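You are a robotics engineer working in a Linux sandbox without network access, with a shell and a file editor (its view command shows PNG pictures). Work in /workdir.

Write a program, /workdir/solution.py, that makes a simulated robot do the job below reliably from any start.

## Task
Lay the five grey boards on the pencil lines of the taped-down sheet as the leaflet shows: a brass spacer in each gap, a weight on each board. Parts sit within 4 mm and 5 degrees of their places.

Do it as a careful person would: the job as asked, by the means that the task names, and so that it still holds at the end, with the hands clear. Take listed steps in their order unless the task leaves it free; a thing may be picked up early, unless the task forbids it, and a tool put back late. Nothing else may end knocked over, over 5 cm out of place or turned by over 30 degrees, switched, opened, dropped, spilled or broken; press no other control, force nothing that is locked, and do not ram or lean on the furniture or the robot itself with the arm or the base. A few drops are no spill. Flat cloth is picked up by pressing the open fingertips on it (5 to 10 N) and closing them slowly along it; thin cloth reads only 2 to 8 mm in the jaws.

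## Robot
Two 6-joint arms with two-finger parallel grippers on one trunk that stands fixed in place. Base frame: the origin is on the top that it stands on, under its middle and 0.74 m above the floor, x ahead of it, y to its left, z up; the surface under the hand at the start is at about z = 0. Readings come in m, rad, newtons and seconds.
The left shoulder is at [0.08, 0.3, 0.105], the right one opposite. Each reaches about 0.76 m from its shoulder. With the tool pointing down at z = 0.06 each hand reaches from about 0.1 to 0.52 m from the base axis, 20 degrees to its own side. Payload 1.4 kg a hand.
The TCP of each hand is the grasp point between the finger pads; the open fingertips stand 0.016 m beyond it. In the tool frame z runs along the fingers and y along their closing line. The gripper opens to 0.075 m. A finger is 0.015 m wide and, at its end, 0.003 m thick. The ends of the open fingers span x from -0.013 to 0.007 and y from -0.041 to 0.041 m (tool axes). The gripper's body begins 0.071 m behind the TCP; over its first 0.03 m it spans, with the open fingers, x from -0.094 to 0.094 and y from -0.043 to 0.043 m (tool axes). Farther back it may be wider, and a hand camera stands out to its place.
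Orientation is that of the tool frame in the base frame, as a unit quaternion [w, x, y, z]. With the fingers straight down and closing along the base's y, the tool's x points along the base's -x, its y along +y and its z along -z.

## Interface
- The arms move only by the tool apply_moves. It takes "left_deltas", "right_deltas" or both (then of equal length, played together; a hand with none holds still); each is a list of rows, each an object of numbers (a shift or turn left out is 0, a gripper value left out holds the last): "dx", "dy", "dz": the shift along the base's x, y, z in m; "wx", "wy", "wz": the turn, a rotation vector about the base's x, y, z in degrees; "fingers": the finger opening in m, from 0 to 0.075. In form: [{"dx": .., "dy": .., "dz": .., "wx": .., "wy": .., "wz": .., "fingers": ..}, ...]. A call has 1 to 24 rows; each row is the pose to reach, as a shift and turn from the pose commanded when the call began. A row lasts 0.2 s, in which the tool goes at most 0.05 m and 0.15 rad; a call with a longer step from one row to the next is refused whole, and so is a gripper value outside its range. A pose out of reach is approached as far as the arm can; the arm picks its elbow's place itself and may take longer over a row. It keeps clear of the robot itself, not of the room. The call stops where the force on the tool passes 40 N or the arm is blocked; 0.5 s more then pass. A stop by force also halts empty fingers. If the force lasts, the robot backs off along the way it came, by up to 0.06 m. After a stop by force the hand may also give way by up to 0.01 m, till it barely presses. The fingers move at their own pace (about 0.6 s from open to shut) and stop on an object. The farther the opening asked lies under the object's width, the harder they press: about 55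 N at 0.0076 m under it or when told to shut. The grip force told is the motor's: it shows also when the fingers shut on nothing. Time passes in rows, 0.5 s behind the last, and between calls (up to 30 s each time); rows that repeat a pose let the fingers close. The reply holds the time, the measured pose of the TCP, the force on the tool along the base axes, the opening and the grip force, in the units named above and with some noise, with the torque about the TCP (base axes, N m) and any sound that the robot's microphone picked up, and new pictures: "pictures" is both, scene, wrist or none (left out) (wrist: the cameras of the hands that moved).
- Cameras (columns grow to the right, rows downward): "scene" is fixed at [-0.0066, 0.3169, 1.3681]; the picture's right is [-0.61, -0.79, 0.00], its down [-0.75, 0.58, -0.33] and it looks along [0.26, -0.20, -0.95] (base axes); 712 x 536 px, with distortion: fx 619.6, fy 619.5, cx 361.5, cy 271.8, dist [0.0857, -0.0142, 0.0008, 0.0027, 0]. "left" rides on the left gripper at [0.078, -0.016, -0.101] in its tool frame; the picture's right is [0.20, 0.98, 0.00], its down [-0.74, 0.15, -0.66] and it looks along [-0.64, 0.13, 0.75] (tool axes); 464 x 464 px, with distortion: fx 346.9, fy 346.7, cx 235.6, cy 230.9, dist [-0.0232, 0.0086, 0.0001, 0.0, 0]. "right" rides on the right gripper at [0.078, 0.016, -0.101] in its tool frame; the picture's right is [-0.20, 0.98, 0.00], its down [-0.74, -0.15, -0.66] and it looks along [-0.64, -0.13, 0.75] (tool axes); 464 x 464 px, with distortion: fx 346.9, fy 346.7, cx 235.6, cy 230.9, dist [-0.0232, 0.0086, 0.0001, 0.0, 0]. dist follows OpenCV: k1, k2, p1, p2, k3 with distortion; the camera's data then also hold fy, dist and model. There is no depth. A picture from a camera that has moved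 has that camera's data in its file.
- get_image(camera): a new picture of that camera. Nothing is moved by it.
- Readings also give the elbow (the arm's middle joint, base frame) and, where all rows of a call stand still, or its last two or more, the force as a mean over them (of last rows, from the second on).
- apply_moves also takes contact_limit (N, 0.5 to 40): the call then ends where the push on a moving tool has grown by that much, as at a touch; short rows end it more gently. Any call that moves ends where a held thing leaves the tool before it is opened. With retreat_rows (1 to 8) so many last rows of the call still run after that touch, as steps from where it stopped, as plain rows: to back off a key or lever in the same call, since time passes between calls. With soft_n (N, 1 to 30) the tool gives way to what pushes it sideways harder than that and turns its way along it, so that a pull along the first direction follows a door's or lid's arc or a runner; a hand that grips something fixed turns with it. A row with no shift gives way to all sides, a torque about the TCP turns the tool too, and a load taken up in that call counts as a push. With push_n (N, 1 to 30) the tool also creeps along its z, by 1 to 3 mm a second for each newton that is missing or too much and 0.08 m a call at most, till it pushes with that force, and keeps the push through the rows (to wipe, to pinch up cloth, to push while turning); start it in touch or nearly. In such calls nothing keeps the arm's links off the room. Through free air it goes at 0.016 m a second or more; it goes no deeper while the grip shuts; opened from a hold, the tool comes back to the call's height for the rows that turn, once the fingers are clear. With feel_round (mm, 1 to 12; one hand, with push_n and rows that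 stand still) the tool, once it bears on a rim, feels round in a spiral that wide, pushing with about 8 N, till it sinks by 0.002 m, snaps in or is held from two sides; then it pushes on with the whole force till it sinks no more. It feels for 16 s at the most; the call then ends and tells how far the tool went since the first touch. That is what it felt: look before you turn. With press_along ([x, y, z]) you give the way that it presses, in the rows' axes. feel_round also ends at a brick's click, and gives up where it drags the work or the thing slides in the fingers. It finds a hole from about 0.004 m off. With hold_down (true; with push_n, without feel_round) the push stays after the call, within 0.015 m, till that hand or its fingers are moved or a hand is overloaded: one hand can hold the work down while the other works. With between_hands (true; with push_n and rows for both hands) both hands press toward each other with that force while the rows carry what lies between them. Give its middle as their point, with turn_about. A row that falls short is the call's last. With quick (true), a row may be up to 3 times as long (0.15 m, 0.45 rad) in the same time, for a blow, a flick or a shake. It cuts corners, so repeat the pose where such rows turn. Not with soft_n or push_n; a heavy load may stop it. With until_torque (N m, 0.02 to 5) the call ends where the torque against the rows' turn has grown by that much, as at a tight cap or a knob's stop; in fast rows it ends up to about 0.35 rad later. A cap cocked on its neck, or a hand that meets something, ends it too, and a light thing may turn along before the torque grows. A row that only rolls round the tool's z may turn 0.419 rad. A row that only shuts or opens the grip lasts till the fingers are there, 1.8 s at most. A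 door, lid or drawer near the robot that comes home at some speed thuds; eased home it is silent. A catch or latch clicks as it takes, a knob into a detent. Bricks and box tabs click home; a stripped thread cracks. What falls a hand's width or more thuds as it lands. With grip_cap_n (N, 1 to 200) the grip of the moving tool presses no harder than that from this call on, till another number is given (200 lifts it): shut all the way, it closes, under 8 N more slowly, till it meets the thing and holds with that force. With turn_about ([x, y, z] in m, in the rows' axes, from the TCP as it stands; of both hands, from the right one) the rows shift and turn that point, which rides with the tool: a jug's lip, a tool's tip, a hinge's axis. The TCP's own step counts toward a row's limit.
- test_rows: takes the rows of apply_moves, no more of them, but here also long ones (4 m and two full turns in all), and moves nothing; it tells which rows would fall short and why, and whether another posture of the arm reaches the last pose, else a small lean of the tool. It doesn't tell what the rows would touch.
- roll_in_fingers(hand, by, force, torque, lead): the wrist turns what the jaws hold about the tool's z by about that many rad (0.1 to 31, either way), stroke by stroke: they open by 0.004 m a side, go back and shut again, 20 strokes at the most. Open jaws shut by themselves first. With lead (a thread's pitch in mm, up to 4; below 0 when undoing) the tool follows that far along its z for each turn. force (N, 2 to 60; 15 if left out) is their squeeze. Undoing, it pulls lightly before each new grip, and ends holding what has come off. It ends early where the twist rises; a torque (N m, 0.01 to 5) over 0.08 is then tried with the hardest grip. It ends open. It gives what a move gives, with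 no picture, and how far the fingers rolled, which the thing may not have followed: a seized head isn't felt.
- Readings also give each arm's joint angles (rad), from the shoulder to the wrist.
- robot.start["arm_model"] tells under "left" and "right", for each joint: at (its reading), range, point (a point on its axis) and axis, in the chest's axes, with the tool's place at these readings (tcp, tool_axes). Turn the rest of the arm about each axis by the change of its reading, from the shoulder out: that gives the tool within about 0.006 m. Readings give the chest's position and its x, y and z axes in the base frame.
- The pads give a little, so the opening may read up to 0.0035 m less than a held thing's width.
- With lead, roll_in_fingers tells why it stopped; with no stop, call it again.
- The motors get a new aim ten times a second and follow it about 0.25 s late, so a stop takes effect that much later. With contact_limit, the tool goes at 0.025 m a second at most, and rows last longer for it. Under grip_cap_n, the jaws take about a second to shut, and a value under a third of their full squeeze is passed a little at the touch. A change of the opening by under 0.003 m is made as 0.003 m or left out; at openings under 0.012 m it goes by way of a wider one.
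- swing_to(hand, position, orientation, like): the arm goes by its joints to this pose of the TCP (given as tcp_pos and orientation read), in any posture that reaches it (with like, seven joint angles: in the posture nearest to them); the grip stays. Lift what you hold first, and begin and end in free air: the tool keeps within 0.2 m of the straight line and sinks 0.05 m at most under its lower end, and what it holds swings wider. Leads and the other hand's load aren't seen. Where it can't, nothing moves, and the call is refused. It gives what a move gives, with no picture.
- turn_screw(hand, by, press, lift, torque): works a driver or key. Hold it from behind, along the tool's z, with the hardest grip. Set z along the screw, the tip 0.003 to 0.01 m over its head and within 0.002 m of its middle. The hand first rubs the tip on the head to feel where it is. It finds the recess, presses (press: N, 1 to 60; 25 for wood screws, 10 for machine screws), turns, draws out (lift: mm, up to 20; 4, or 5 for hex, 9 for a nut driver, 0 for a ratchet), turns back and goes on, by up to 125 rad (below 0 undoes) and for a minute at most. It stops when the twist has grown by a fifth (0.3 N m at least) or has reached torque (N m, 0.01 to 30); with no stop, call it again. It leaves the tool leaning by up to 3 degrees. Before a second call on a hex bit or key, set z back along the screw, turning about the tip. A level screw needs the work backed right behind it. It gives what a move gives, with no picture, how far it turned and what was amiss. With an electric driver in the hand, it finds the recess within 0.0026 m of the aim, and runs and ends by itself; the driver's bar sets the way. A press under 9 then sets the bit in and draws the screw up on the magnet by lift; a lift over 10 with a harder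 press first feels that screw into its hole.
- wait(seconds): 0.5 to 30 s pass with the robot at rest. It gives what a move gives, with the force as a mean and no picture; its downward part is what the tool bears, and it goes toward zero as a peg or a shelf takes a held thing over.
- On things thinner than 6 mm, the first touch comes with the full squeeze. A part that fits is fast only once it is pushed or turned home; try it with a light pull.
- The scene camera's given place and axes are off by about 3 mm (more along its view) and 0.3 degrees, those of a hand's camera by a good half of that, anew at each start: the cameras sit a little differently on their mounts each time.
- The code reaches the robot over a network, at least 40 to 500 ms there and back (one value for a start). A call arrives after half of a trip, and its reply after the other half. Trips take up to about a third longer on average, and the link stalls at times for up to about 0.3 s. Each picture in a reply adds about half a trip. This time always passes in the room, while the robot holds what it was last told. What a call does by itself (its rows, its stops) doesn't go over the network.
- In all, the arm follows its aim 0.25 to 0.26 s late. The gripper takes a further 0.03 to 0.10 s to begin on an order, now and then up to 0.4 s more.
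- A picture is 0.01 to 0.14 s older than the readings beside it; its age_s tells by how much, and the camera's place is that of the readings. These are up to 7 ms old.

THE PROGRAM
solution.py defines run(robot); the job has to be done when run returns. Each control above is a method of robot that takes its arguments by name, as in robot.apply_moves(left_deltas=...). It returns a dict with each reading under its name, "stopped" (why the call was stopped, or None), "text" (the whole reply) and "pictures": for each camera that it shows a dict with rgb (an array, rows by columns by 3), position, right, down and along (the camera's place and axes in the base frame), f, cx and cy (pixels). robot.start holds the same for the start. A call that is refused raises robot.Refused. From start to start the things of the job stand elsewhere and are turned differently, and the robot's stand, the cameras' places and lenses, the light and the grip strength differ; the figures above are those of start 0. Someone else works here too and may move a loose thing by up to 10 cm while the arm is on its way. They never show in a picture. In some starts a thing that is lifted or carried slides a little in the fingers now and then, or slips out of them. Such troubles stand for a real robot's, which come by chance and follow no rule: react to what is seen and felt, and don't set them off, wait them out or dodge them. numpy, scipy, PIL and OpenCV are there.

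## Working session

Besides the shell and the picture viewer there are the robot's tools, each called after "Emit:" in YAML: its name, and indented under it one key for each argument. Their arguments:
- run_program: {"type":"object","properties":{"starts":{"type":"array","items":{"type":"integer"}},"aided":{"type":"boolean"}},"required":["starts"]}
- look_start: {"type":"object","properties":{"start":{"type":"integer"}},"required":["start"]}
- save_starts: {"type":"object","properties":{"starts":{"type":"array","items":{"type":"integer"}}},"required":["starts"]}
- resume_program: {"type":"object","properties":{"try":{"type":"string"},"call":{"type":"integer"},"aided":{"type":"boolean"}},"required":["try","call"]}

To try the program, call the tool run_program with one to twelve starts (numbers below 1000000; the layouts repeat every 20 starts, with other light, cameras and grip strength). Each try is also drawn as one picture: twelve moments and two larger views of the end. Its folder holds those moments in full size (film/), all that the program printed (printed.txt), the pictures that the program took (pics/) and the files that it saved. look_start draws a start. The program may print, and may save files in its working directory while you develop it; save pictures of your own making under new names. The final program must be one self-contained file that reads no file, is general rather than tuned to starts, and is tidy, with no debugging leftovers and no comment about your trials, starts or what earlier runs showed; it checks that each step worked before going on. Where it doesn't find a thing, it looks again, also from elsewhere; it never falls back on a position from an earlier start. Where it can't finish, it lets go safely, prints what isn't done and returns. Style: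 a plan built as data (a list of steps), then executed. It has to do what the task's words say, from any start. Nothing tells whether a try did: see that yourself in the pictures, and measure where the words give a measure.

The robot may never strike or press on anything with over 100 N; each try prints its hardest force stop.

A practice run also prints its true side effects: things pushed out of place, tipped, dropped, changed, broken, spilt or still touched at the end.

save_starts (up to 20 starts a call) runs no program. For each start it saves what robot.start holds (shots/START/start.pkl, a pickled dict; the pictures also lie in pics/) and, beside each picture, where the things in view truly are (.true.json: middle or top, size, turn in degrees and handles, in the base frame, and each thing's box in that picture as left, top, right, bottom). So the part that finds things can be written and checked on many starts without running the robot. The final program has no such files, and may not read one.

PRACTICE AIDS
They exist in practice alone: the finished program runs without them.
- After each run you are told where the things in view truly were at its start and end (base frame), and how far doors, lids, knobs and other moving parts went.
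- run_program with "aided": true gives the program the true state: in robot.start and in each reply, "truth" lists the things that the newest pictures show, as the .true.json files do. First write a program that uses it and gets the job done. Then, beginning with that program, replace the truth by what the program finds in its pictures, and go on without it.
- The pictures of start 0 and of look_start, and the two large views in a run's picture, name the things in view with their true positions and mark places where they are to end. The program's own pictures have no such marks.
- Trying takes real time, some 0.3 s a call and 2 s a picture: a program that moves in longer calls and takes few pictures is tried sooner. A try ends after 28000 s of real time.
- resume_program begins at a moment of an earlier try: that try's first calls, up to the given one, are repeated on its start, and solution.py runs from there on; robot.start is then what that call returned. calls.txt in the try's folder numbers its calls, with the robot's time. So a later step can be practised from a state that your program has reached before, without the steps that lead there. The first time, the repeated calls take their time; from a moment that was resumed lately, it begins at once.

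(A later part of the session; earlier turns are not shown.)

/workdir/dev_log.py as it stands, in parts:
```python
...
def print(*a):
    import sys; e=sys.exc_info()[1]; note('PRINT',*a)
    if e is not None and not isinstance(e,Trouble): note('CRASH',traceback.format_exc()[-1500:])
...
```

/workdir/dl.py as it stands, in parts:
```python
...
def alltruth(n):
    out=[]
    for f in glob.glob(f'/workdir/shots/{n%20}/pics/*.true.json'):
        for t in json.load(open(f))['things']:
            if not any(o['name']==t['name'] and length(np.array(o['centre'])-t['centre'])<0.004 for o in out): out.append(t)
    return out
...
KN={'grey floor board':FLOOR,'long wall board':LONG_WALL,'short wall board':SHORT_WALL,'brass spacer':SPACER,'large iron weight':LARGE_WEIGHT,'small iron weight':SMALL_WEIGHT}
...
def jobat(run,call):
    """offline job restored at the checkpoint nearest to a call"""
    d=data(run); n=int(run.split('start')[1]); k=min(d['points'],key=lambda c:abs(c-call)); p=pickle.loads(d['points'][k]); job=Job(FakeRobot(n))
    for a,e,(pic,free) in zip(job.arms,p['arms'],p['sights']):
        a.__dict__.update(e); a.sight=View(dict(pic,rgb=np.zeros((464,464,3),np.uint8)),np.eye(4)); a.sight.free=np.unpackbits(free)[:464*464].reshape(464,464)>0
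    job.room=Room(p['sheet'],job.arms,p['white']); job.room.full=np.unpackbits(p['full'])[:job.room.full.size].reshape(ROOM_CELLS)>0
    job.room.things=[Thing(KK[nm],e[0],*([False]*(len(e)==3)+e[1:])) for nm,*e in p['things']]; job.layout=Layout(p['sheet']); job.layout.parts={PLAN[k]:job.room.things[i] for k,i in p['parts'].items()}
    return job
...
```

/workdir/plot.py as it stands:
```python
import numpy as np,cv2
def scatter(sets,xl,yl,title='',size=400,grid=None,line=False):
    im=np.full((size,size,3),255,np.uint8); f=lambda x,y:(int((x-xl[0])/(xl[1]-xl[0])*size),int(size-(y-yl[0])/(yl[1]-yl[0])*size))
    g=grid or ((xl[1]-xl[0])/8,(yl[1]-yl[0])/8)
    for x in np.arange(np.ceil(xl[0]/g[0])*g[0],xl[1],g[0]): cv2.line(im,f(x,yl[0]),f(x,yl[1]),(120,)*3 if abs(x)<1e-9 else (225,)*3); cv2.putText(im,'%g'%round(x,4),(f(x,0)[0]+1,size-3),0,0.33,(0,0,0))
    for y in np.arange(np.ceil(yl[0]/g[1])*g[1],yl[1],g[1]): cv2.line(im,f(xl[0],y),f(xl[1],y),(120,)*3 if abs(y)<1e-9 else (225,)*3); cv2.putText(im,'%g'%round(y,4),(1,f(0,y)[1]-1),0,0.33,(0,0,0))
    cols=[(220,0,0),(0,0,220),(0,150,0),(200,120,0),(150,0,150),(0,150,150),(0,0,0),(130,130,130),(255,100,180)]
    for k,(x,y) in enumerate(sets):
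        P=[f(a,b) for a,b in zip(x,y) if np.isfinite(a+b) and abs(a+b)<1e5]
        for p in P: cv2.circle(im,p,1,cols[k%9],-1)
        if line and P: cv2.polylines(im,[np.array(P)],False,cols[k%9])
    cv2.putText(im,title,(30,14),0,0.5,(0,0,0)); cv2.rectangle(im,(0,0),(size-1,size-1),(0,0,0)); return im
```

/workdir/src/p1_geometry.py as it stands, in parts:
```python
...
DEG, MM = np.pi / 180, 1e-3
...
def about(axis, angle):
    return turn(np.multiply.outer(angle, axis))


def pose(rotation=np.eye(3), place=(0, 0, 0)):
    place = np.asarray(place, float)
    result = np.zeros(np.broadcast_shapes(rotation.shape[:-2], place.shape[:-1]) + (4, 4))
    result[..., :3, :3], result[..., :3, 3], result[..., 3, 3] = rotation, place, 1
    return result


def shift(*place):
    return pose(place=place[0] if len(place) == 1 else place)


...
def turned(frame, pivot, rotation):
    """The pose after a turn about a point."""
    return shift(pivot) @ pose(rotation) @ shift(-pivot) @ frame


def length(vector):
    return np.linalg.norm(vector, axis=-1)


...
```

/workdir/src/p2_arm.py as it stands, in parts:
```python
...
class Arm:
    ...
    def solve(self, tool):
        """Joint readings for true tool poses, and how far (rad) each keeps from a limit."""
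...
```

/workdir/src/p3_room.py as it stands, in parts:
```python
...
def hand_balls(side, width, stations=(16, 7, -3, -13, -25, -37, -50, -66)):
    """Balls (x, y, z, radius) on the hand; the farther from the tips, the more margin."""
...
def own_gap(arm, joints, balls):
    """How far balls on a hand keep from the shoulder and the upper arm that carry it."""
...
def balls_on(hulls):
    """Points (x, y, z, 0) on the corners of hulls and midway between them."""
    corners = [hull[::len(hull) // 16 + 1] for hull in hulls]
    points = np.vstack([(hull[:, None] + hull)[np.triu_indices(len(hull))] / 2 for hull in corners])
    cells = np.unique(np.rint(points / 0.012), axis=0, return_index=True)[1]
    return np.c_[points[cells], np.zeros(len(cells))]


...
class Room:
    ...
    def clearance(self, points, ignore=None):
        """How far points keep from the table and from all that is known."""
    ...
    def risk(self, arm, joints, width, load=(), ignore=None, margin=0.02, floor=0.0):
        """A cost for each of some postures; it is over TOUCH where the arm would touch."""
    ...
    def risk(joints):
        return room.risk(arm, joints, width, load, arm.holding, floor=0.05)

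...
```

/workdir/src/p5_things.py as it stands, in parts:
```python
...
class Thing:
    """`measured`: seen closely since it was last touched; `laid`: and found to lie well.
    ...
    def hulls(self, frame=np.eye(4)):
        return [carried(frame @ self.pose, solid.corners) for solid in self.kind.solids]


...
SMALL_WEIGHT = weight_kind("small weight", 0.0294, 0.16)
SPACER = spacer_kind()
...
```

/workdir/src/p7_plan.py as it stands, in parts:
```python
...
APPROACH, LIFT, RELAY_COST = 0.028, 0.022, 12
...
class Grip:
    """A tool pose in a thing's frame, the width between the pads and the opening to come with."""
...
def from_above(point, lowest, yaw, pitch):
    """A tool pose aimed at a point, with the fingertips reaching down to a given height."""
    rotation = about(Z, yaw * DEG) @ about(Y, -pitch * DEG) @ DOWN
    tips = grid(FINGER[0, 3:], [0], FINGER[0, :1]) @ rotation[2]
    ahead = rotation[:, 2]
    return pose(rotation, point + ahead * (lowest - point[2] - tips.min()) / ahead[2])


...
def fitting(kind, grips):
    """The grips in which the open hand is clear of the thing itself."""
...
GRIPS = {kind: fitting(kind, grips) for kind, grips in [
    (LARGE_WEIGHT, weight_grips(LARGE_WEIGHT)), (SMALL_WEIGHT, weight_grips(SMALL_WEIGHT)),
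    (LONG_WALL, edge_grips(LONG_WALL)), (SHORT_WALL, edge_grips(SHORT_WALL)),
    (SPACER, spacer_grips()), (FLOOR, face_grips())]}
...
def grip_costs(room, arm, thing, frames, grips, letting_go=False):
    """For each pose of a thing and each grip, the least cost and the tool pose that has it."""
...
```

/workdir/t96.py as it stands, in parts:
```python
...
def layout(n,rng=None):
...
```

```bash
cd /workdir && cat src/p3_room.py
```

```text
# ---------------------------------------------------------------- shapes

@dataclass
class Solid:
    """An upright box or cylinder in a thing's frame; `size` is x, y (or diameter) and height."""
    size: tuple
    bottom: float = 0.0
    round: bool = False
    stuff: str = ""
    bevel: float = 0.0

    @cached_property
    def corners(self):
        x, y, height = self.size
        ring = (about(Z, np.arange(24) * 15 * DEG) @ X * x / 2 if self.round
                else grid([-x / 2, x / 2], [-y / 2, y / 2], [0]))
        return np.vstack([ring + self.bottom * Z, ring + (self.bottom + height) * Z])

    @cached_property
    def kernel(self):
        """The corners of what is left when the surface is taken off as deep as the bevel."""
        size = np.array(self.size) - 2 * self.bevel
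        return Solid(size, self.bottom + self.bevel, self.round).corners

    def distance(self, points):
        beyond = np.abs(points - (self.bottom + self.size[2] / 2) * Z) - np.array(self.size) / 2
        if self.round:
            beyond[..., :2] = (length(points[..., :2]) - self.size[0] / 2)[..., None] - [0, 1]
        return length(np.maximum(beyond, 0)) + np.minimum(beyond.max(-1), 0)


# Cross-sections of a finger: tool z, inner and outer face (from the pad), back and front edge.
FINGER = np.array([[16, 0, 3.2, -7.5, 6.5], [-13, 0.5, 8.5, -25, 6.5],
                   [-50, 3, 27, -68, 6], [-66, 4, 28, -88, 6]]) * MM
# Balls round the rest of the left hand, which the right one mirrors: tool x, y, z and radius.
HAND_BALLS = np.vstack([
    grid([-0.079, -0.056, -0.032, -0.009], np.linspace(-0.035, 0.035, 4), [-0.083], [0.016]),
    grid([-0.044], [0], [-0.115, -0.145, -0.175], [0.036]),
    [[0.02, 0, -0.112, 0.02], [0.05, -0.008, -0.112, 0.02], [0.083, -0.018, -0.108, 0.024]]])


def fingertips(tool, width):
    """The corners of the two fingertips."""
    outer = width / 2 + FINGER[0, 2]
    return carried(tool, grid(FINGER[0, 3:], [-outer, outer], FINGER[0, :1]))


def finger_hulls(width):
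    """Corners of convex pieces that make up the two fingers."""
    for sign in (-1, 1):
        sections = [grid([back, front], sign * (width / 2 + np.array([inner, outer])), [z])
                    for z, inner, outer, back, front in FINGER]
        yield from (np.vstack(pair) for pair in zip(sections, sections[1:]))


def hand_balls(side, width, stations=(16, 7, -3, -13, -25, -37, -50, -66)):
    """Balls (x, y, z, radius) on the hand; the farther from the tips, the more margin."""
    balls = [HAND_BALLS * [1, side, 1, 1]]
    for z in np.array(stations) * MM:
        inner, outer, back, front = (np.interp(-z, -FINGER[:, 0], c) for c in FINGER.T[1:])
        across = np.linspace(back, front, int((front - back) / 0.016) + 2)
        faces = width / 2 + np.array([inner, outer])
        balls.append(grid(across, np.r_[-faces, faces], [z], [0.04 * (FINGER[0, 0] - z)]))
    return np.vstack(balls)


def own_gap(arm, joints, balls):
    """How far balls on a hand keep from the shoulder and the upper arm that carry it."""
    tools, places, _ = forward(arm.side, joints)
    points, shoulder, elbow = carried(tools, balls[:, :3]), places[:, None, 1], places[:, None, 2]
    away = np.minimum(from_segment(points, shoulder, elbow) - 0.032,
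                      length(points - shoulder) - 0.045)
    return (away - balls[:, 3]).min(1)


def balls_on(hulls):
    """Points (x, y, z, 0) on the corners of hulls and midway between them."""
    corners = [hull[::len(hull) // 16 + 1] for hull in hulls]
    points = np.vstack([(hull[:, None] + hull)[np.triu_indices(len(hull))] / 2 for hull in corners])
    cells = np.unique(np.rint(points / 0.012), axis=0, return_index=True)[1]
    return np.c_[points[cells], np.zeros(len(cells))]


# ---------------------------------------------------------------- the room

SHEET_HEIGHT, PAPER, MAT = 0.012, 0.29, 0.32
MAT_BLOCK = Solid((MAT, MAT, 0.1), -0.1)
# The table's edges as seen from the sheet; walls and shelves may stand at the far and left ones.
TABLE_NEAR, TABLE_FAR, TABLE_LEFT = -0.44, 0.375, 0.55
WALL_BLOCK = Solid((2, 2, 2), -1)
STAND_POST = Solid((0.08, 0.08, 1.4), round=True)
ARM_BASE = [Solid((0.1, 0.1, 0.14), round=True), Solid((0.085, 0.205, 0.035))]
CELL, ROOM_CORNER, ROOM_CELLS = 0.01, np.array([-0.15, -0.75, 0.055]), (105, 151, 30)
LOW_CLUTTER, TALL_CLUTTER = 0.13, 0.3
FIXTURES = 0.04  # holders and racks up to this high may stand anywhere on the table
TOUCH = 1000


class Room:
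    """What the arms have to keep clear of: known things, and space not yet seen to be free."""

    def __init__(self, sheet, arms, white=None):
        self.sheet, self.things = sheet, []
        self.mat = [carried(sheet, rectangle(MAT, MAT))]  # its hull
        self.places = []  # things as they are to lie in the end
        self.snags = np.zeros((0, 3))  # where the fingers have failed to take hold
        self.white = white  # the paper's colour in the scene camera's pictures
        self.fixed = [(sheet, MAT_BLOCK), (np.eye(4), STAND_POST)]
        self.fixed += [(sheet @ shift(TABLE_FAR + 1, 0, 0), WALL_BLOCK),
                       (sheet @ shift(0, TABLE_LEFT + 1.02, 0), WALL_BLOCK)]
        self.fixed += [(arm.foot, solid) for arm in arms for solid in ARM_BASE]
        cells = ROOM_CORNER + CELL * grid(*map(np.arange, ROOM_CELLS))
        beyond = carried(inverse(sheet), cells)[:, 0] > MAT / 2
        low = cells[:, 2] < np.where(beyond, TALL_CLUTTER, LOW_CLUTTER)
        self.full = (low & (self.ground(cells) == 0)).reshape(ROOM_CELLS)

    def ground(self, points):
        """The height of the table or the sheet under points."""
        local = carried(inverse(self.sheet), points)
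        return SHEET_HEIGHT * (np.abs(local[..., :2]).max(-1) < MAT / 2)

    def clear_away(self, free):
        """Take cells out of the unseen space, and with them all that would float above them."""
        self.full[self.full] = ~free
        self.full = np.logical_and.accumulate(self.full, axis=2)
        self.__dict__.pop("depth", None)

    @property
    def unseen(self):
        return ROOM_CORNER + CELL * np.argwhere(self.full)

    @cached_property
    def depth(self):
        """How deep each cell lies in unseen space (below zero: how far from it)."""
        return CELL * np.where(self.full, ndimage.distance_transform_edt(self.full) - 0.5,
                               0.5 - ndimage.distance_transform_edt(~self.full))

    def clearance(self, points, ignore=None):
        """How far points keep from the table and from all that is known."""
        solids = self.fixed + [(thing.pose, solid) for thing in self.things
                               if thing is not ignore for solid in thing.kind.solids]
        least = points[..., 2].copy()
        low, high = points.min(-2), points.max(-2)
        for frame, solid in solids:
            place = frame[:3, 3]
            near = length(place - np.clip(place, low, high)) < length(solid.size) + 0.06
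            away = solid.distance(carried(inverse(frame), points[near]))
            least[near] = np.minimum(least[near], away)
        return least

    def intrusion(self, points, radii):
        """How far sets of balls reach into unseen space, with a margin."""
        cells = np.moveaxis((points - ROOM_CORNER) / CELL, -1, 0)
        depth = ndimage.map_coordinates(self.depth, cells, order=1, mode="nearest")
        under = np.maximum(ROOM_CORNER[2] - 0.03 - points[..., 2], 0)
        return np.maximum(depth - under + radii + 0.006, 0).max(-1)

    def risk(self, arm, joints, width, load=(), ignore=None, margin=0.02, floor=0.0):
        """A cost for each of some postures; it is over TOUCH where the arm would touch."""
        balls = np.vstack([hand_balls(arm.side, width), *load])
        tools, places, axes = forward(arm.side, arm.true_joints(joints, 0.0, arm.errors))
        places = carried(arm.stand(arm.errors), places)
        elbow, knuckle, wrist = (places[:, None, i] for i in (2, 3, 4))
        links = np.hstack([knuckle + np.linspace(0, 1, 6)[:, None] * (elbow - knuckle),
                           wrist + 0.07 * arm.side * axes[:, None, 4]])
        points = np.hstack([carried(arm.stand(arm.errors) @ tools, balls[:, :3]), links])
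        depths, radii = np.vstack([balls[:, 2:], [[-1, 0.04]] * 7]).T
        other_arm = carried(arm.foot, forward(arm.side, rest_posture(arm))[1][1:3]) * [1, -1, 1]
        berths = radii + np.where(depths < -0.15, 0.075, 0.05)
        other_gap = (from_segment(points, *other_arm) - berths).min(1)
        away, tips = self.clearance(points, ignore) - radii, depths > -0.02
        gaps = np.stack([away[:, tips].min(1) / (0.4 * margin), away[:, ~tips].min(1) / margin,
                         np.minimum(own_gap(arm, joints, balls) / 0.04, other_gap / 0.05)])
        lowest = np.maximum(floor, FIXTURES * (depths < -0.045) * (self.ground(points) == 0))
        lowness = np.maximum(lowest + radii - points[..., 2], 0).max(1)
        inward = 0.135 - length((wrist[:, 0] - arm.foot[:3, 3])[:, :2])  # there it errs the most
        return ([20, 20, 40] @ np.clip(1 - gaps, 0, 2) ** 2 + TOUCH * (gaps.min(0) < 0)
                + 1000 * (self.intrusion(points, radii) + lowness) + 200 * inward.clip(0))


# ---------------------------------------------------------------- ways through the room

TUCKED = np.array([-32, 114, 84, 90, 0]) * DEG  # drawn in like this, an arm swings past the post


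def raised(arm, joints, rise):
    """A posture above this one; the tool tilts and draws in or out as far as the arm demands."""
    tool = arm.tool_at(joints)
    out = unit((tool[:3, 3] - arm.foot[:3, 3]) * [1, 1, 0])
    tilt, back = grid(np.arange(0, 61, 6) * DEG, np.arange(-4, 8) * 0.02).T
    steps = np.hstack([np.outer(tilt, np.cross(out, Z)), rise * Z - np.outer(back, out)])
    postures, slack = arm.solve(nudged(tool, steps))
    cramp = np.maximum(0.02 - own_gap(arm, postures, hand_balls(arm.side, arm.width)), 0)
    costs = tilt + 8 * np.abs(back) + 40 * cramp + 100 * (slack < 0.05)
    return postures[costs.argmin()] if slack.max() > 0.05 else joints


def best_way(room, arm, goal, width):
    """The lowest clear path of joint readings to a posture, and its cost."""
    load = balls_on(arm.holding.hulls(inverse(arm.tool))) if arm.holding else ()
    ends = np.array([arm.joints, goal])
    heights = arm.tool_at(ends)[:, 2, 3]

    def risk(joints):
        return room.risk(arm, joints, width, load, arm.holding, floor=0.05)

    at_ends, options = risk(ends), []
    for level in (0, 0.085, 0.115, 0.15, 0.2, 0.26, 0.33):
        if level and level <= heights.min():
            continue
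        above = [raised(arm, joints, level - height) if level > height else joints
                 for joints, height in zip(ends, heights)]
        for detour in ([], [rest_posture(arm, 20 * DEG)], [[end[0], *TUCKED] for end in ends]):
            corners = np.array([ends[0], above[0], *detour, above[1], goal])
            samples = np.vstack([np.linspace(a, b, int(np.abs(b - a).max() / 0.04) + 2)
                                 for a, b in zip(corners, corners[1:])])
            risks = risk(samples)
            excused = at_ends * np.exp(-(length(samples[:, None] - ends) / 0.25) ** 4)
            excess = np.maximum(risks - excused.max(1), 0).max()
            steps = length(np.diff(corners, axis=0))
            cost = excess + risks.mean() + 10 * level + 5 * len(detour)
            options.append((cost, corners[1:][steps > 0]))
            if excess < 5:
                break
        if options[-1][0] < 10 * level + 1:
            break
    return min(options, key=lambda option: option[0])


def travel(room, arm, goal, fingers=None):
    cost, path = best_way(room, arm, goal, max(arm.width, fingers or 0))
    if cost > 0.9 * TOUCH:
        raise NoWay(f"the {arm.name} arm has no clear way")
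    if len(path):
        arm.trim = arm.trim / 2
        arm.follow(path, fingers=fingers)


def rest_posture(arm, bearing=75 * DEG):
    """The arm drawn in, with the hand high and turned out to its own side."""
    outward = about(Z, bearing * arm.side)
    tool = pose(outward @ about(Y, -25 * DEG) @ DOWN, outward @ [0.2, 0, 0.23])
    return backward(arm.side, tool)[0]
```

View /workdir/v/a.png

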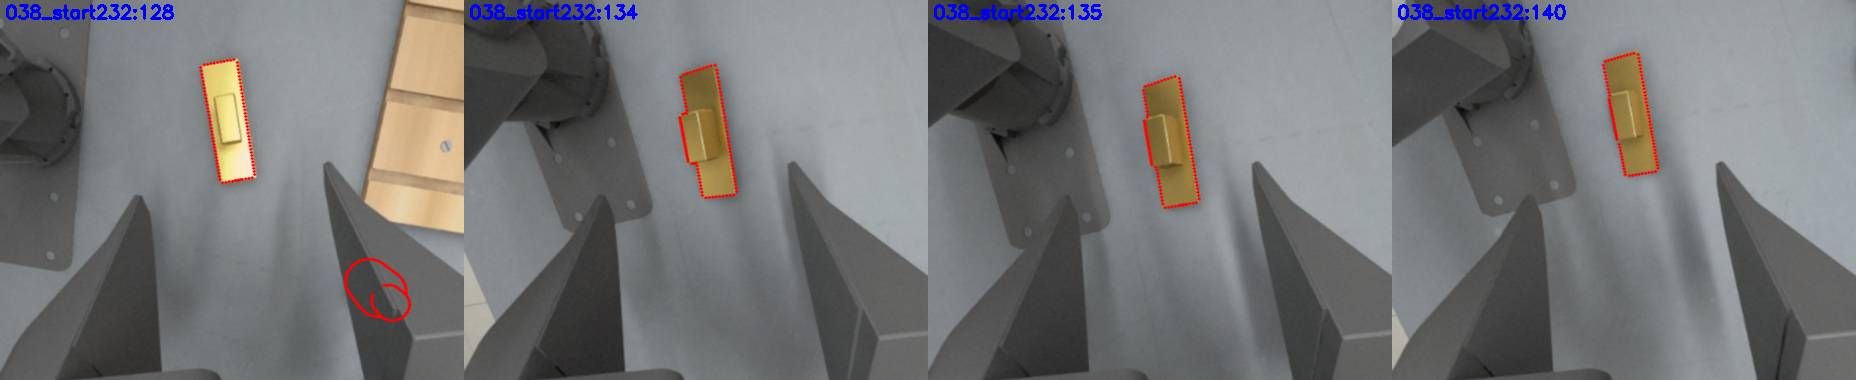

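```bash
cd /workdir && export OMP_NUM_THREADS=1 && cat t96.py; cat > t146.py <<'E'
from dl import *
job=jobat('038_start232',431); room=job.room
th=[t for t in room.things if t.kind is SPACER and not t.laid][0]; print(th.pose, th.middle)
arm=job.arms[1]; G=GRIPS[SPACER]
for si,S in enumerate(SPACER.symmetries):
  for g in G:
    tool=th.pose@S@g.tool
    fr=np.array([tool,tool@shift(0,0,-0.018),shift(0,0,LIFT)@tool]); j,s=arm.solve(fr)
    if s.min()>-0.1:
        r=room.risk(arm,j,g.opening,ignore=th); og=own_gap(arm,j,hand_balls(arm.side,g.opening))
        print(si,g.width,g.opening,'z',tool[:3,2].round(2),'slack',s.round(2),'risk',r.round(),'own',(og*1e3).round(),(j[0]/DEG).round())
E
python t146.py
```

```text
# offline planning over true layouts (optionally with things shifted at random)
from dl import *
wh=lambda a,g:np.zeros(len(g))
def layout(n,rng=None):
    job=Job(FakeRobot(n)); sheet=shift(*SHEETS[n%20],SHEET_HEIGHT); room=job.room=Room(sheet,job.arms); job.layout=Layout(sheet)
    ref=jobat('026_start149',691) if not hasattr(layout,'ref') else layout.ref; layout.ref=ref
    for a,b in zip(job.arms,ref.arms):
        a.sight=b.sight; a.joints=a.aim=rest_posture(a)
        if rng: a.errors=USUAL_ERRORS+ERROR_SPREAD*np.clip(rng.normal(size=ERROR_SPREAD.shape),-1.7,1.7)*[[1],[0],[0],[0],[.5],[1]]
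        a.tool=a.tool_at(a.joints)
    for t in alltruth(n):
        if t['name'] not in KN: continue
        k=KN[t['name']]; R=about(Z,(t['yaw']+90)*DEG)
        if k is FLOOR: R=R@about(X,90*DEG)
        th=Thing(k,pose(R)); th.pose[:3,3]+=t['centre']-bbmid(th); room.things.append(th)
    c=ROOM_CORNER+CELL*grid(*map(np.arange,ROOM_CELLS))-sheet[:3,3]*[1,1,0]
    full=(c[:,0]>.262+(c[:,2]-.133)*.45)&(abs(c[:,1]-.03)<.21)&(c[:,2]<.28)|(abs(c[:,0]+.045)<.012)&(abs(c[:,1]+.535)<.065)&(c[:,2]<.12)|(c[:,1]<-.65)&(c[:,2]<.1)
    room.full=full.reshape(ROOM_CELLS)
    for th in room.things if rng else ():
        for _ in range(10*(th.kind.stuff!='card')):
            P=shift(about(Z,rng.uniform(0,7))@X*rng.uniform(.02,.1))@th.pose@pose(about(Z,rng.uniform(0,7))); P[2,3]=0; pts=balls_on(Thing(th.kind,P).hulls())[:,:3]*[1,1,0]+.01*Z
            if room.clearance(pts,th).min()>.006 and room.intrusion(pts+.05*Z,.02)==0: th.pose=P; break
    return job
def plan(job):
    s=''
    for step in [x for x in PLAN if isinstance(x,Lay)]:
        goal=job.layout.goal(step); s+=' '+step.kind.name[0]+step.kind.name.split()[-1][:2]
        for _ in range(4):
            things=[t for t in job.room.things if t.kind is step.kind and not t.laid]; things=[t for t in things if job.room.ground(t.middle)] or things
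            if not things: s+='-'; th=Thing(step.kind,goal); job.room.things.append(th); break
            try: m=best_move(job.room,job.arms,things,goal,wh)
            except Trouble: th=things[0]; s+='NOWAY%s'%(th.middle[:2]*1e3).round(); break
            th=m.thing; s+='%s%.0f'%(m.arm.name[0].upper(),m.cost)
            w=best_way(job.room,m.arm,m.arm.solve(standoff(m.arm,m.tool)[None])[0][0],m.grip.opening)[0]
            if w>60: s+='(way%.0f)'%w
            if m.cost>60: s+='%s'%(th.middle[:2]*1e3).round()
            th.pose=m.goal
            if m.final: break
        th.pose=goal; th.laid=True; job.layout.parts[step]=th
    return s
if __name__=='__main__':
    for n in range(*map(int,sys.argv[1:4])):
        t=time.time(); print(n,plan(layout(n,np.random.default_rng(n) if n>=20 else None)),'%.0fs'%(time.time()-t),flush=True)
[[ 0.07 -0.97 -0.24  0.14]
 [ 1.    0.07  0.03 -0.37]
 [-0.01 -0.24  0.97  0.  ]
 [ 0.    0.    0.    1.  ]] [ 0.14 -0.37  0.01]
0 0.012 0.04 z [ 0.14 -0.66 -0.73] slack [0.24 0.31 0.28] risk [1272. 1304. 1287.] own [-25. -38. -42.] [ 57. -12. 161.  63. 116. -16.]
0 0.012 0.04 z [ 0.18 -0.49 -0.85] slack [0.22 0.23 0.19] risk [1286. 1303. 1281.] own [-31. -46. -45.] [ 52. -34. 162.  70. 114. -26.]
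0 0.012 0.04 z [ 0.21 -0.34 -0.92] slack [0.23 0.15 0.15] risk [1311. 1307. 1288.] own [-39. -53. -48.] [ 42. -53. 162.  74. 111. -41.]
0 0.012 0.04 z [ 0.23 -0.18 -0.96] slack [0.22 0.13 0.16] risk [1318. 1305. 1292.] own [-44. -51. -48.] [ 18. -66. 160.  76. 103. -69.]
0 0.012 0.04 z [ 0.24 -0.03 -0.97] slack [0.12 0.09 0.12] risk [1318. 1302. 1291.] own [-52. -47. -43.] [ -25.  -69.  159.   75.   84. -111.]
0 0.012 0.028 z [ 0.14 -0.66 -0.73] slack [0.24 0.31 0.28] risk [1253. 1287. 1285.] own [-25. -38. -42.] [ 57. -12. 161.  63. 116. -16.]
0 0.012 0.028 z [ 0.18 -0.49 -0.85] slack [0.22 0.23 0.19] risk [1265. 1285. 1281.] own [-31. -46. -45.] [ 52. -34. 162.  70. 114. -26.]
0 0.012 0.028 z [ 0.21 -0.34 -0.92] slack [0.23 0.15 0.15] risk [1289. 1293. 1288.] own [-39. -53. -48.] [ 42. -53. 162.  74. 111. -41.]
0 0.012 0.028 z [ 0.23 -0.18 -0.96] slack [0.22 0.13 0.16] risk [1298. 1297. 1292.] own [-44. -51. -48.] [ 18. -66. 160.  76. 103. -69.]
0 0.012 0.028 z [ 0.24 -0.03 -0.97] slack [0.12 0.09 0.12] risk [1298. 1297. 1291.] own [-52. -47. -43.] [ -25.  -69.  159.   75.   84. -111.]
0 0.026 0.048 z [ 0.67 -0.06 -0.74] slack [ 0.01 -0.06  0.01] risk [1319. 1377. 1307.] own [-26. -40. -38.] [-147.  -14.  162.   65.   64.   29.]
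0 0.026 0.048 z [ 0.53 -0.05 -0.85] slack [0.16 0.08 0.17] risk [1317. 1345. 1304.] own [-32. -44. -44.] [-139.  -31.  162.   70.   66.   41.]
0 0.026 0.048 z [ 0.39 -0.04 -0.92] slack [0.24 0.17 0.15] risk [1315. 1323. 1304.] own [-35. -45. -50.] [-125.  -44.  161.   73.   69.   57.]
0 0.026 0.048 z [ 0.24 -0.03 -0.97] slack [0.24 0.16 0.15] risk [1323. 1303. 1299.] own [-47. -51. -47.] [-104.  -53.  159.   74.   75.   79.]
0 0.026 0.048 z [ 0.09 -0.02 -1.  ] slack [0.23 0.17 0.16] risk [1309. 1292. 1281.] own [-50. -40. -37.] [-79. -55. 157.  74.  84. 105.]
0 0.004 0.026 z [0.86 0.2  0.47] slack [0.07 0.03 0.07] risk [1484. 1505. 1456.] own [58. 67. 36.] [-137.   88.  128.   84.   63.   66.]
0 0.004 0.026 z [0.79 0.45 0.42] slack [-0.02 -0.07 -0.03] risk [1438. 1457. 1410.] own [69. 80. 49.] [-124.   83.  123.   89.   64.   62.]
0 0.004 0.026 z [ 0.57 -0.74  0.35] slack [0.12 0.25 0.12] risk [1514. 1518. 1496.] own [48. 51. 28.] [166.  91. 140.  64.  52. -86.]
0 0.004 0.026 z [ 0.72 -0.55  0.43] slack [-0.02  0.02 -0.03] risk [1429. 1453. 1404.] own [41. 47. 21.] [109.  84. 136.  78. 118. 119.]
0 0.004 0.026 z [ 0.82 -0.31  0.47] slack [0.17 0.2  0.17] risk [1460. 1477. 1422.] own [45. 51. 25.] [135.  90. 136.  73. 110. 108.]
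0 0.004 0.026 z [ 0.87 -0.06  0.49] slack [0.1  0.08 0.1 ] risk [1517. 1523. 1476.] own [49. 55. 28.] [167.  92. 136.  71.  96.  93.]
0 0.004 0.026 z [0.79 0.45 0.42] slack [0.17 0.14 0.17] risk [1487. 1499. 1453.] own [54. 63. 33.] [-138.   86.  131.   76.   77.   68.]
0 0.004 0.026 z [0.67 0.67 0.34] slack [0.14 0.08 0.12] risk [1418. 1433. 1394.] own [57. 67. 37.] [-121.   80.  129.   80.   75.   63.]
0 0.004 0.026 z [ 0.87 -0.06  0.49] slack [0.05 0.03 0.04] risk [1487. 1511. 1442.] own [50. 57. 29.] [-141.   90.  131.   85.   52. -115.]
0 0.004 0.026 z [ 0.72 -0.55  0.43] slack [0.21 0.26 0.21] risk [1519. 1524. 1501.] own [48. 52. 28.] [161.  91. 136.  69.  72. -84.]
0 0.004 0.026 z [ 0.57 -0.74  0.35] slack [0.37 0.3  0.36] risk [1443. 1446. 1422.] own [44. 48. 24.] [130.  86. 137.  67.  86. -71.]
1 0.012 0.04 z [ 0.23  0.62 -0.75] slack [0.36 0.28 0.26] risk [1137.   82.   74.] own [ 6. 10.  7.] [-81.  12. 137.  67.  70.   1.]
1 0.012 0.04 z [ 0.25  0.44 -0.86] slack [0.43 0.35 0.32] risk [1123.   81.   52.] own [3. 4. 6.] [-81.  -2. 142.  63.  70.   5.]
1 0.012 0.04 z [ 0.25  0.28 -0.93] slack [0.47 0.38 0.36] risk [1107. 1087.   48.] own [3. 2. 7.] [-80. -15. 146.  61.  72.   9.]
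1 0.012 0.04 z [ 0.25  0.13 -0.96] slack [0.43 0.4  0.38] risk [1132.   86.   68.] own [-3.  4.  1.] [-79. -27. 150.  60.  73.  13.]
1 0.012 0.04 z [ 0.24 -0.03 -0.97] slack [0.37 0.41 0.4 ] risk [1170. 1137. 1115.] own [-9. -9. -9.] [-76. -40. 154.  59.  76.  18.]
1 0.012 0.04 z [ 0.23 -0.18 -0.96] slack [0.33 0.39 0.39] risk [1216. 1204. 1169.] own [-20. -23. -20.] [-71. -53. 156.  61.  80.  25.]
1 0.012 0.04 z [ 0.21 -0.34 -0.92] slack [0.3  0.35 0.37] risk [1283. 1290. 1242.] own [-33. -37. -30.] [-59. -66. 158.  63.  88.  37.]
1 0.012 0.04 z [ 0.18 -0.49 -0.85] slack [0.25 0.2  0.28] risk [1321. 1305. 1290.] own [-42. -49. -39.] [-27. -74. 159.  69. 110.  66.]
1 0.012 0.028 z [ 0.23  0.62 -0.75] slack [0.36 0.28 0.26] risk [1108.   64.   61.] own [ 6. 10.  7.] [-81.  12. 137.  67.  70.   1.]
1 0.012 0.028 z [ 0.25  0.44 -0.86] slack [0.43 0.35 0.32] risk [1098.   68.   49.] own [3. 4. 6.] [-81.  -2. 142.  63.  70.   5.]
1 0.012 0.028 z [ 0.25  0.28 -0.93] slack [0.47 0.38 0.36] risk [1085.   68.   47.] own [3. 2. 7.] [-80. -15. 146.  61.  72.   9.]
1 0.012 0.028 z [ 0.25  0.13 -0.96] slack [0.43 0.4  0.38] risk [1106.   69.   64.] own [-3.  4.  2.] [-79. -27. 150.  60.  73.  13.]
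1 0.012 0.028 z [ 0.24 -0.03 -0.97] slack [0.37 0.41 0.4 ] risk [1145. 1130. 1111.] own [-9. -9. -8.] [-76. -40. 154.  59.  76.  18.]
1 0.012 0.028 z [ 0.23 -0.18 -0.96] slack [0.33 0.39 0.39] risk [1197. 1196. 1161.] own [-20. -22. -18.] [-71. -53. 156.  61.  80.  25.]
1 0.012 0.028 z [ 0.21 -0.34 -0.92] slack [0.3  0.35 0.37] risk [1262. 1282. 1236.] own [-33. -37. -28.] [-59. -66. 158.  63.  88.  37.]
1 0.012 0.028 z [ 0.18 -0.49 -0.85] slack [0.25 0.2  0.28] risk [1300. 1296. 1290.] own [-42. -49. -39.] [-27. -74. 159.  69. 110.  66.]
1 0.026 0.048 z [-0.44  0.02 -0.9 ] slack [0.39 0.31 0.29] risk [1074. 1046. 1053.] own [-9. -3. -6.] [-21.   1. 138.  66.  96. -15.]
1 0.026 0.048 z [-0.24  0.   -0.97] slack [0.45 0.37 0.34] risk [1137. 1075. 1070.] own [-17. -11. -11.] [-24. -13. 143.  62.  94. -19.]
1 0.026 0.048 z [-0.07 -0.01 -1.  ] slack [0.48 0.4  0.38] risk [1189. 1107. 1096.] own [-20. -14. -13.] [-28. -25. 147.  60.  91. -24.]
1 0.026 0.048 z [ 0.09 -0.02 -1.  ] slack [0.43 0.41 0.4 ] risk [1206. 1161. 1143.] own [-20. -11. -11.] [-33. -36. 150.  60.  87. -29.]
1 0.026 0.048 z [ 0.24 -0.03 -0.97] slack [0.37 0.4  0.4 ] risk [1224. 1187. 1175.] own [-19. -11.  -9.] [-41. -46. 154.  60.  81. -36.]
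1 0.026 0.048 z [ 0.39 -0.04 -0.92] slack [0.34 0.35 0.37] risk [1211. 1200. 1194.] own [-21. -21. -15.] [-54. -55. 156.  63.  72. -48.]
1 0.026 0.048 z [ 0.53 -0.05 -0.85] slack [0.31 0.22 0.28] risk [1251. 1268. 1228.] own [-29. -33. -23.] [-75. -59. 157.  68.  59. -68.]
1 0.026 0.048 z [ 0.67 -0.06 -0.74] slack [0.17 0.01 0.08] risk [1284. 1302. 1267.] own [-33. -43. -32.] [-104.  -50.  158.   78.   47. -103.]
1 0.026 0.048 z [-0.87  0.06 -0.49] slack [0.14 0.07 0.07] risk [1173. 1157. 1139.] own [16. 22. 12.] [-17.  38. 122.  80. 100.  -6.]
1 0.026 0.048 z [-0.72  0.04 -0.7 ] slack [0.24 0.17 0.16] risk [  95. 1080.   62.] own [ 8. 14.  6.] [-18.  22. 128.  74.  99. -10.]
1 0.004 0.026 z [-0.75 -0.66  0.02] slack [-0.   -0.07 -0.06] risk [1309. 1309. 1213.] own [51. 63. 36.] [ 32.  57. 125.  88.  97. -91.]
```

```bash
cd /workdir && export OMP_NUM_THREADS=1 && grep -n "SPACER = \|rests\|^LARGE_WEIGHT\|^SMALL_WEIGHT\|^def weight" -A2 src/p5_things.py | head -70; python - <<'E'
from dl import *
for n in range(20):
    T=alltruth(n); o=[]
    for t in T:
        if t['name'] in KN and KN[t['name']].stuff!='card':
            for s in(1,-1):
                d=length(np.array(t['centre'][:2])-[.06,.3*s])
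                if d<0.2: o.append('%s(%.0f,%.0f)'%(t['name'].split()[-1][:2]+t['name'][0],*(1e3*np.array(t['centre'][:2]))))
            if length(np.array(t['centre'][:2]))<.22: o.append('POST %s(%.0f,%.0f)'%(t['name'].split()[-1][:2]+t['name'][0],*(1e3*np.array(t['centre'][:2]))))
    print(n,*o)
E
```

```text
9:    rests: list
10-    symmetries: np.ndarray
11-
--
56:def board_kind(name, x, y, rests):
57-    solids = [Solid((x, y, BOARD), -BOARD / 2, stuff="card")]
58:    return Kind(name, solids, 0.02, [resting(solids, *rest) for rest in rests],
59-                pose(turn(np.pi * np.array([0 * X, X, Y, Z]))))
60-
--
62:def weight_kind(name, diameter, mass):
63-    solids = [Solid((diameter, diameter, 0.0256), 0, True, "iron", 0.7 * MM),
64-              Solid((0.0177, 0.0177, 0.0089), 0.0346, True, "brass", 0.5 * MM),
--
83:LARGE_WEIGHT = weight_kind("large weight", 0.0515, 0.43)
84:SMALL_WEIGHT = weight_kind("small weight", 0.0294, 0.16)
85:SPACER = spacer_kind()
86-WALLS = [LONG_WALL, SHORT_WALL]
87-WALL_LEANS = [(0 * X, height) for height in (BOARD, 0.012, 0.023)]
--
262:        rests = kind.rests[1:] if kind.stuff == "card" and base[2] else kind.rests
263:        for rank, rest in enumerate(rests):
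264-            turns = yaws[:1 if kind.solids[0].round else 12] if rest[2, 2] > 0.999 else yaws
265-            frames = shifts[:, None] @ turns @ rest
--
303:    points[..., 2] = room.ground(points) + carried(kind.rests[0], kind.core.mean(0))[2]
304-    votes, voters = np.zeros(points.shape[:2]), np.full(points.shape[:2], 3.0)
305-    for view in views:
--
320:        near = best_views(room, near, Thing(kind, shift(spot * [1, 1, 0]) @ kind.rests[0]))
321-        if not near:
322-            continue
0 spb(158,-242)
1 spb(201,-232) POST wel(168,-78) POST wes(184,50)
2 spb(110,-135) POST spb(110,-135) POST spb(212,-37) POST wes(128,-9)
3 spb(147,-164) POST wes(189,-110)
4 wes(154,-211) wes(158,-375)
5 spb(155,-170) POST wes(114,4)
6 spb(-30,-193) POST spb(-30,-193)
7 POST spb(171,37) POST spb(152,-81)
8 spb(90,-112) POST spb(90,-112) wes(115,-174) POST wes(115,-174)
9 spb(206,-272) wes(148,-132) POST wes(148,-132)
10 POST spb(169,-114) spb(189,-375)
11 spb(179,-152)
12 spb(186,-287)
13 POST spb(106,-99) wes(160,153)
14
15 wel(140,-190)
16 POST spb(183,-96) spb(213,-219) spb(238,-314) spb(19,-148) POST spb(19,-148)
17 spb(86,-108) POST spb(86,-108) wes(40,120) POST wes(40,120)
18 spb(148,-227) spb(193,-196)
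19 POST spb(172,-74)
```

```bash
cd /workdir && export OMP_NUM_THREADS=1 && sed -n 40,90p src/p5_things.py; cat > t147.py <<'E'
# map: share of yaws for which a thing near the feet can be picked
from t96 import *
job=layout(12); room=job.room; room.things=[]; room.full[:]=False; room.full[-1,-1,0]=True
def fmap(kind,G,xs=np.arange(.22,-.07,-.02),ys=np.arange(.1,-.47,-.02)):
    yaws=np.arange(0,360,40 if kind is SPACER else 360); tot=0; bad=0
    print('     '+''.join('%d'%(round(abs(y)*100)//10) if round(y*100)%10==0 else ' ' for y in ys))
    for x in xs:
        s=''
        for y in ys:
            F=shift(x,y,0)@pose(about(Z,yaws*DEG))@kind.rests[0]
            ok=np.array([room.clearance(balls_on(Thing(kind,P).hulls())[:,:3]*[1,1,0]+.01*Z).min()>.009 for P in F])
            if not ok.any(): s+='#'; continue
            c=np.min([grip_costs(room,a,Thing(kind,F[0]),F[ok],G)[0].min(1) for a in job.arms],axis=0)
            f=np.mean(c==np.inf); s+='.' if f==0 else 'X' if f==1 else '%d'%min(9,max(1,f*10)); bad+=(c==np.inf).sum()/len(yaws)
        print('%5.2f'%x+s,flush=True)
    print(kind.name,len(G),'bad cells %.1f'%bad)
if __name__=='__main__':
    for kind in (SPACER,SMALL_WEIGHT): fmap(kind,GRIPS[kind])
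E
time python t147.py
```

```text
    @property
    def flat(self):
        return self.kind.stuff == "card" and abs(self.pose[2, 2]) > 0.95 and not self.fallen

    def hulls(self, frame=np.eye(4)):
        return [carried(frame @ self.pose, solid.corners) for solid in self.kind.solids]


def resting(solids, rotation, height=0.0):
    """The pose in which a turned shape stands over the origin."""
    corners = np.vstack([solid.corners for solid in solids]) @ rotation.T
    middle = solids[0].corners.mean(0) @ rotation.T
    return pose(rotation, [-middle[0], -middle[1], height - corners[:, 2].min()])


def board_kind(name, x, y, rests):
    solids = [Solid((x, y, BOARD), -BOARD / 2, stuff="card")]
    return Kind(name, solids, 0.02, [resting(solids, *rest) for rest in rests],
                pose(turn(np.pi * np.array([0 * X, X, Y, Z]))))


def weight_kind(name, diameter, mass):
    solids = [Solid((diameter, diameter, 0.0256), 0, True, "iron", 0.7 * MM),
              Solid((0.0177, 0.0177, 0.0089), 0.0346, True, "brass", 0.5 * MM),
              Solid((0.01, 0.01, 0.009), 0.0256, True)]
    return Kind(name, solids, mass, [resting(solids, about(X, tilt * DEG)) for tilt in (0, 90)],
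                pose(about(Z, np.arange(0, 360, 10) * DEG)))


def spacer_kind():
    solids = [Solid((0.0257, 0.0113, 0.0187), 0.004, stuff="brass", bevel=1.2 * MM),
              Solid((0.07, 0.0218, 0.0023), 0.002, stuff="brass", bevel=0.8 * MM),
              Solid((0.07, 0.0054, 0.002), 0, stuff="brass")]
    leans = [0 * X, 0.5 * X, 0.3 * Y, 105 * DEG * X]
    return Kind("spacer", solids, 0.08, [resting(solids, turn(lean)) for lean in leans],
                pose(about(Z, np.array([0, np.pi]))))


FLAT, HOLDER_HEIGHT = np.eye(3), 0.025
FLOOR = board_kind("floor board", *FLOOR_SIZE, [(about(X, 90 * DEG), 0.006), (FLAT, 0)])
LONG_WALL = board_kind("long wall", FLOOR_SIZE[0], WALL_HEIGHT, [(FLAT, 0.02), (FLAT, 0)])
SHORT_WALL = board_kind("short wall", FLOOR_SIZE[1], WALL_HEIGHT, [(FLAT, 0.02), (FLAT, 0)])
LARGE_WEIGHT = weight_kind("large weight", 0.0515, 0.43)
SMALL_WEIGHT = weight_kind("small weight", 0.0294, 0.16)
SPACER = spacer_kind()
WALLS = [LONG_WALL, SHORT_WALL]
WALL_LEANS = [(0 * X, height) for height in (BOARD, 0.012, 0.023)]
WALL_LEANS += [(lean * DEG, 0) for lean in (7 * Y, 15 * Y, 25 * Y, 25 * X, 50 * X, 72 * X)]
NUMBERS = {FLOOR: 1, LONG_WALL: 2, SHORT_WALL: 2, LARGE_WEIGHT: 1, SMALL_WEIGHT: 4, SPACER: 4}
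FAMILIES = [[LARGE_WEIGHT, SMALL_WEIGHT], [SPACER], WALLS, [FLOOR]]
     1    0    1    2    3    4   
 0.22###########..................
 0.20##########...................
 0.18.............................
 0.16.............................
 0.14.....................3.......
 0.12...............##########....
 0.10..............############...
 0.08..............#############..
 0.06..............#############..
 0.04....###.......#############..
 0.02...#####......############...
 0.00...#####.......##########....
-0.02...#####............565......
-0.04....###......................
-0.06.............................
spacer 94 bad cells 0.7
     1    0    1    2    3    4   
 0.22############.................
 0.20###########..................
 0.18.............................
 0.16.............................
 0.14.............................
 0.12...............###########...
 0.10...............############..
 0.08...............###########...
 0.06...............############..
 0.04...#####.......############..
 0.02...#####.......###########...
 0.00...######......###########...
-0.02...#####.....................
-0.04...#####.....................
-0.06.....#.......................
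small weight 40 bad cells 0.0
real	4m4.725s
user	4m4.580s
sys	0m0.104s
```

```bash
cd /workdir && export OMP_NUM_THREADS=1 && cat > t148.py <<'E'
from dl import *
job=jobat('038_start232',431); room=job.room
th=[t for t in room.things if t.kind is SPACER and not t.laid][0]
arm=job.arms[1]; print(arm.errors[4]*1e3)
for roll in (-28,-20,-14,0,14,20,28):
  for op in (0.028,0.04):
    G=[Grip(turned(from_above(0.018*Z,np.interp(p,[35,52],[.008,.013]),0,p),0.014*Z,about(X,roll*DEG)),0.012,op,0) for p in (-18,0,9,18,28,36,43,52)]
    ok=[bool(fitting(SPACER,[g])) for g in G]
    print(roll,op,np.where(ok,grip_costs(room,arm,th,[th.pose],G)[0][0],np.nan).round())
E
python t148.py
```

```text
[ -0.19 -11.53   0.    -0.87  -5.08   0.04]
-28 0.028 [nan nan nan nan nan nan nan inf]
-28 0.04 [40. 59. inf inf inf inf inf inf]
-20 0.028 [nan nan nan nan nan nan nan inf]
-20 0.04 [38. inf inf inf inf inf inf inf]
-14 0.028 [nan nan nan nan nan nan inf inf]
-14 0.04 [57. inf inf inf inf inf inf inf]
0 0.028 [inf inf inf inf inf inf inf inf]
0 0.04 [inf inf inf inf inf inf inf inf]
14 0.028 [nan nan nan nan nan nan inf inf]
14 0.04 [inf inf inf inf inf inf inf inf]
20 0.028 [nan nan nan nan nan nan nan inf]
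20 0.04 [inf inf inf inf inf inf inf inf]
28 0.028 [nan nan nan nan nan nan nan inf]
28 0.04 [inf inf inf inf inf inf inf inf]
```

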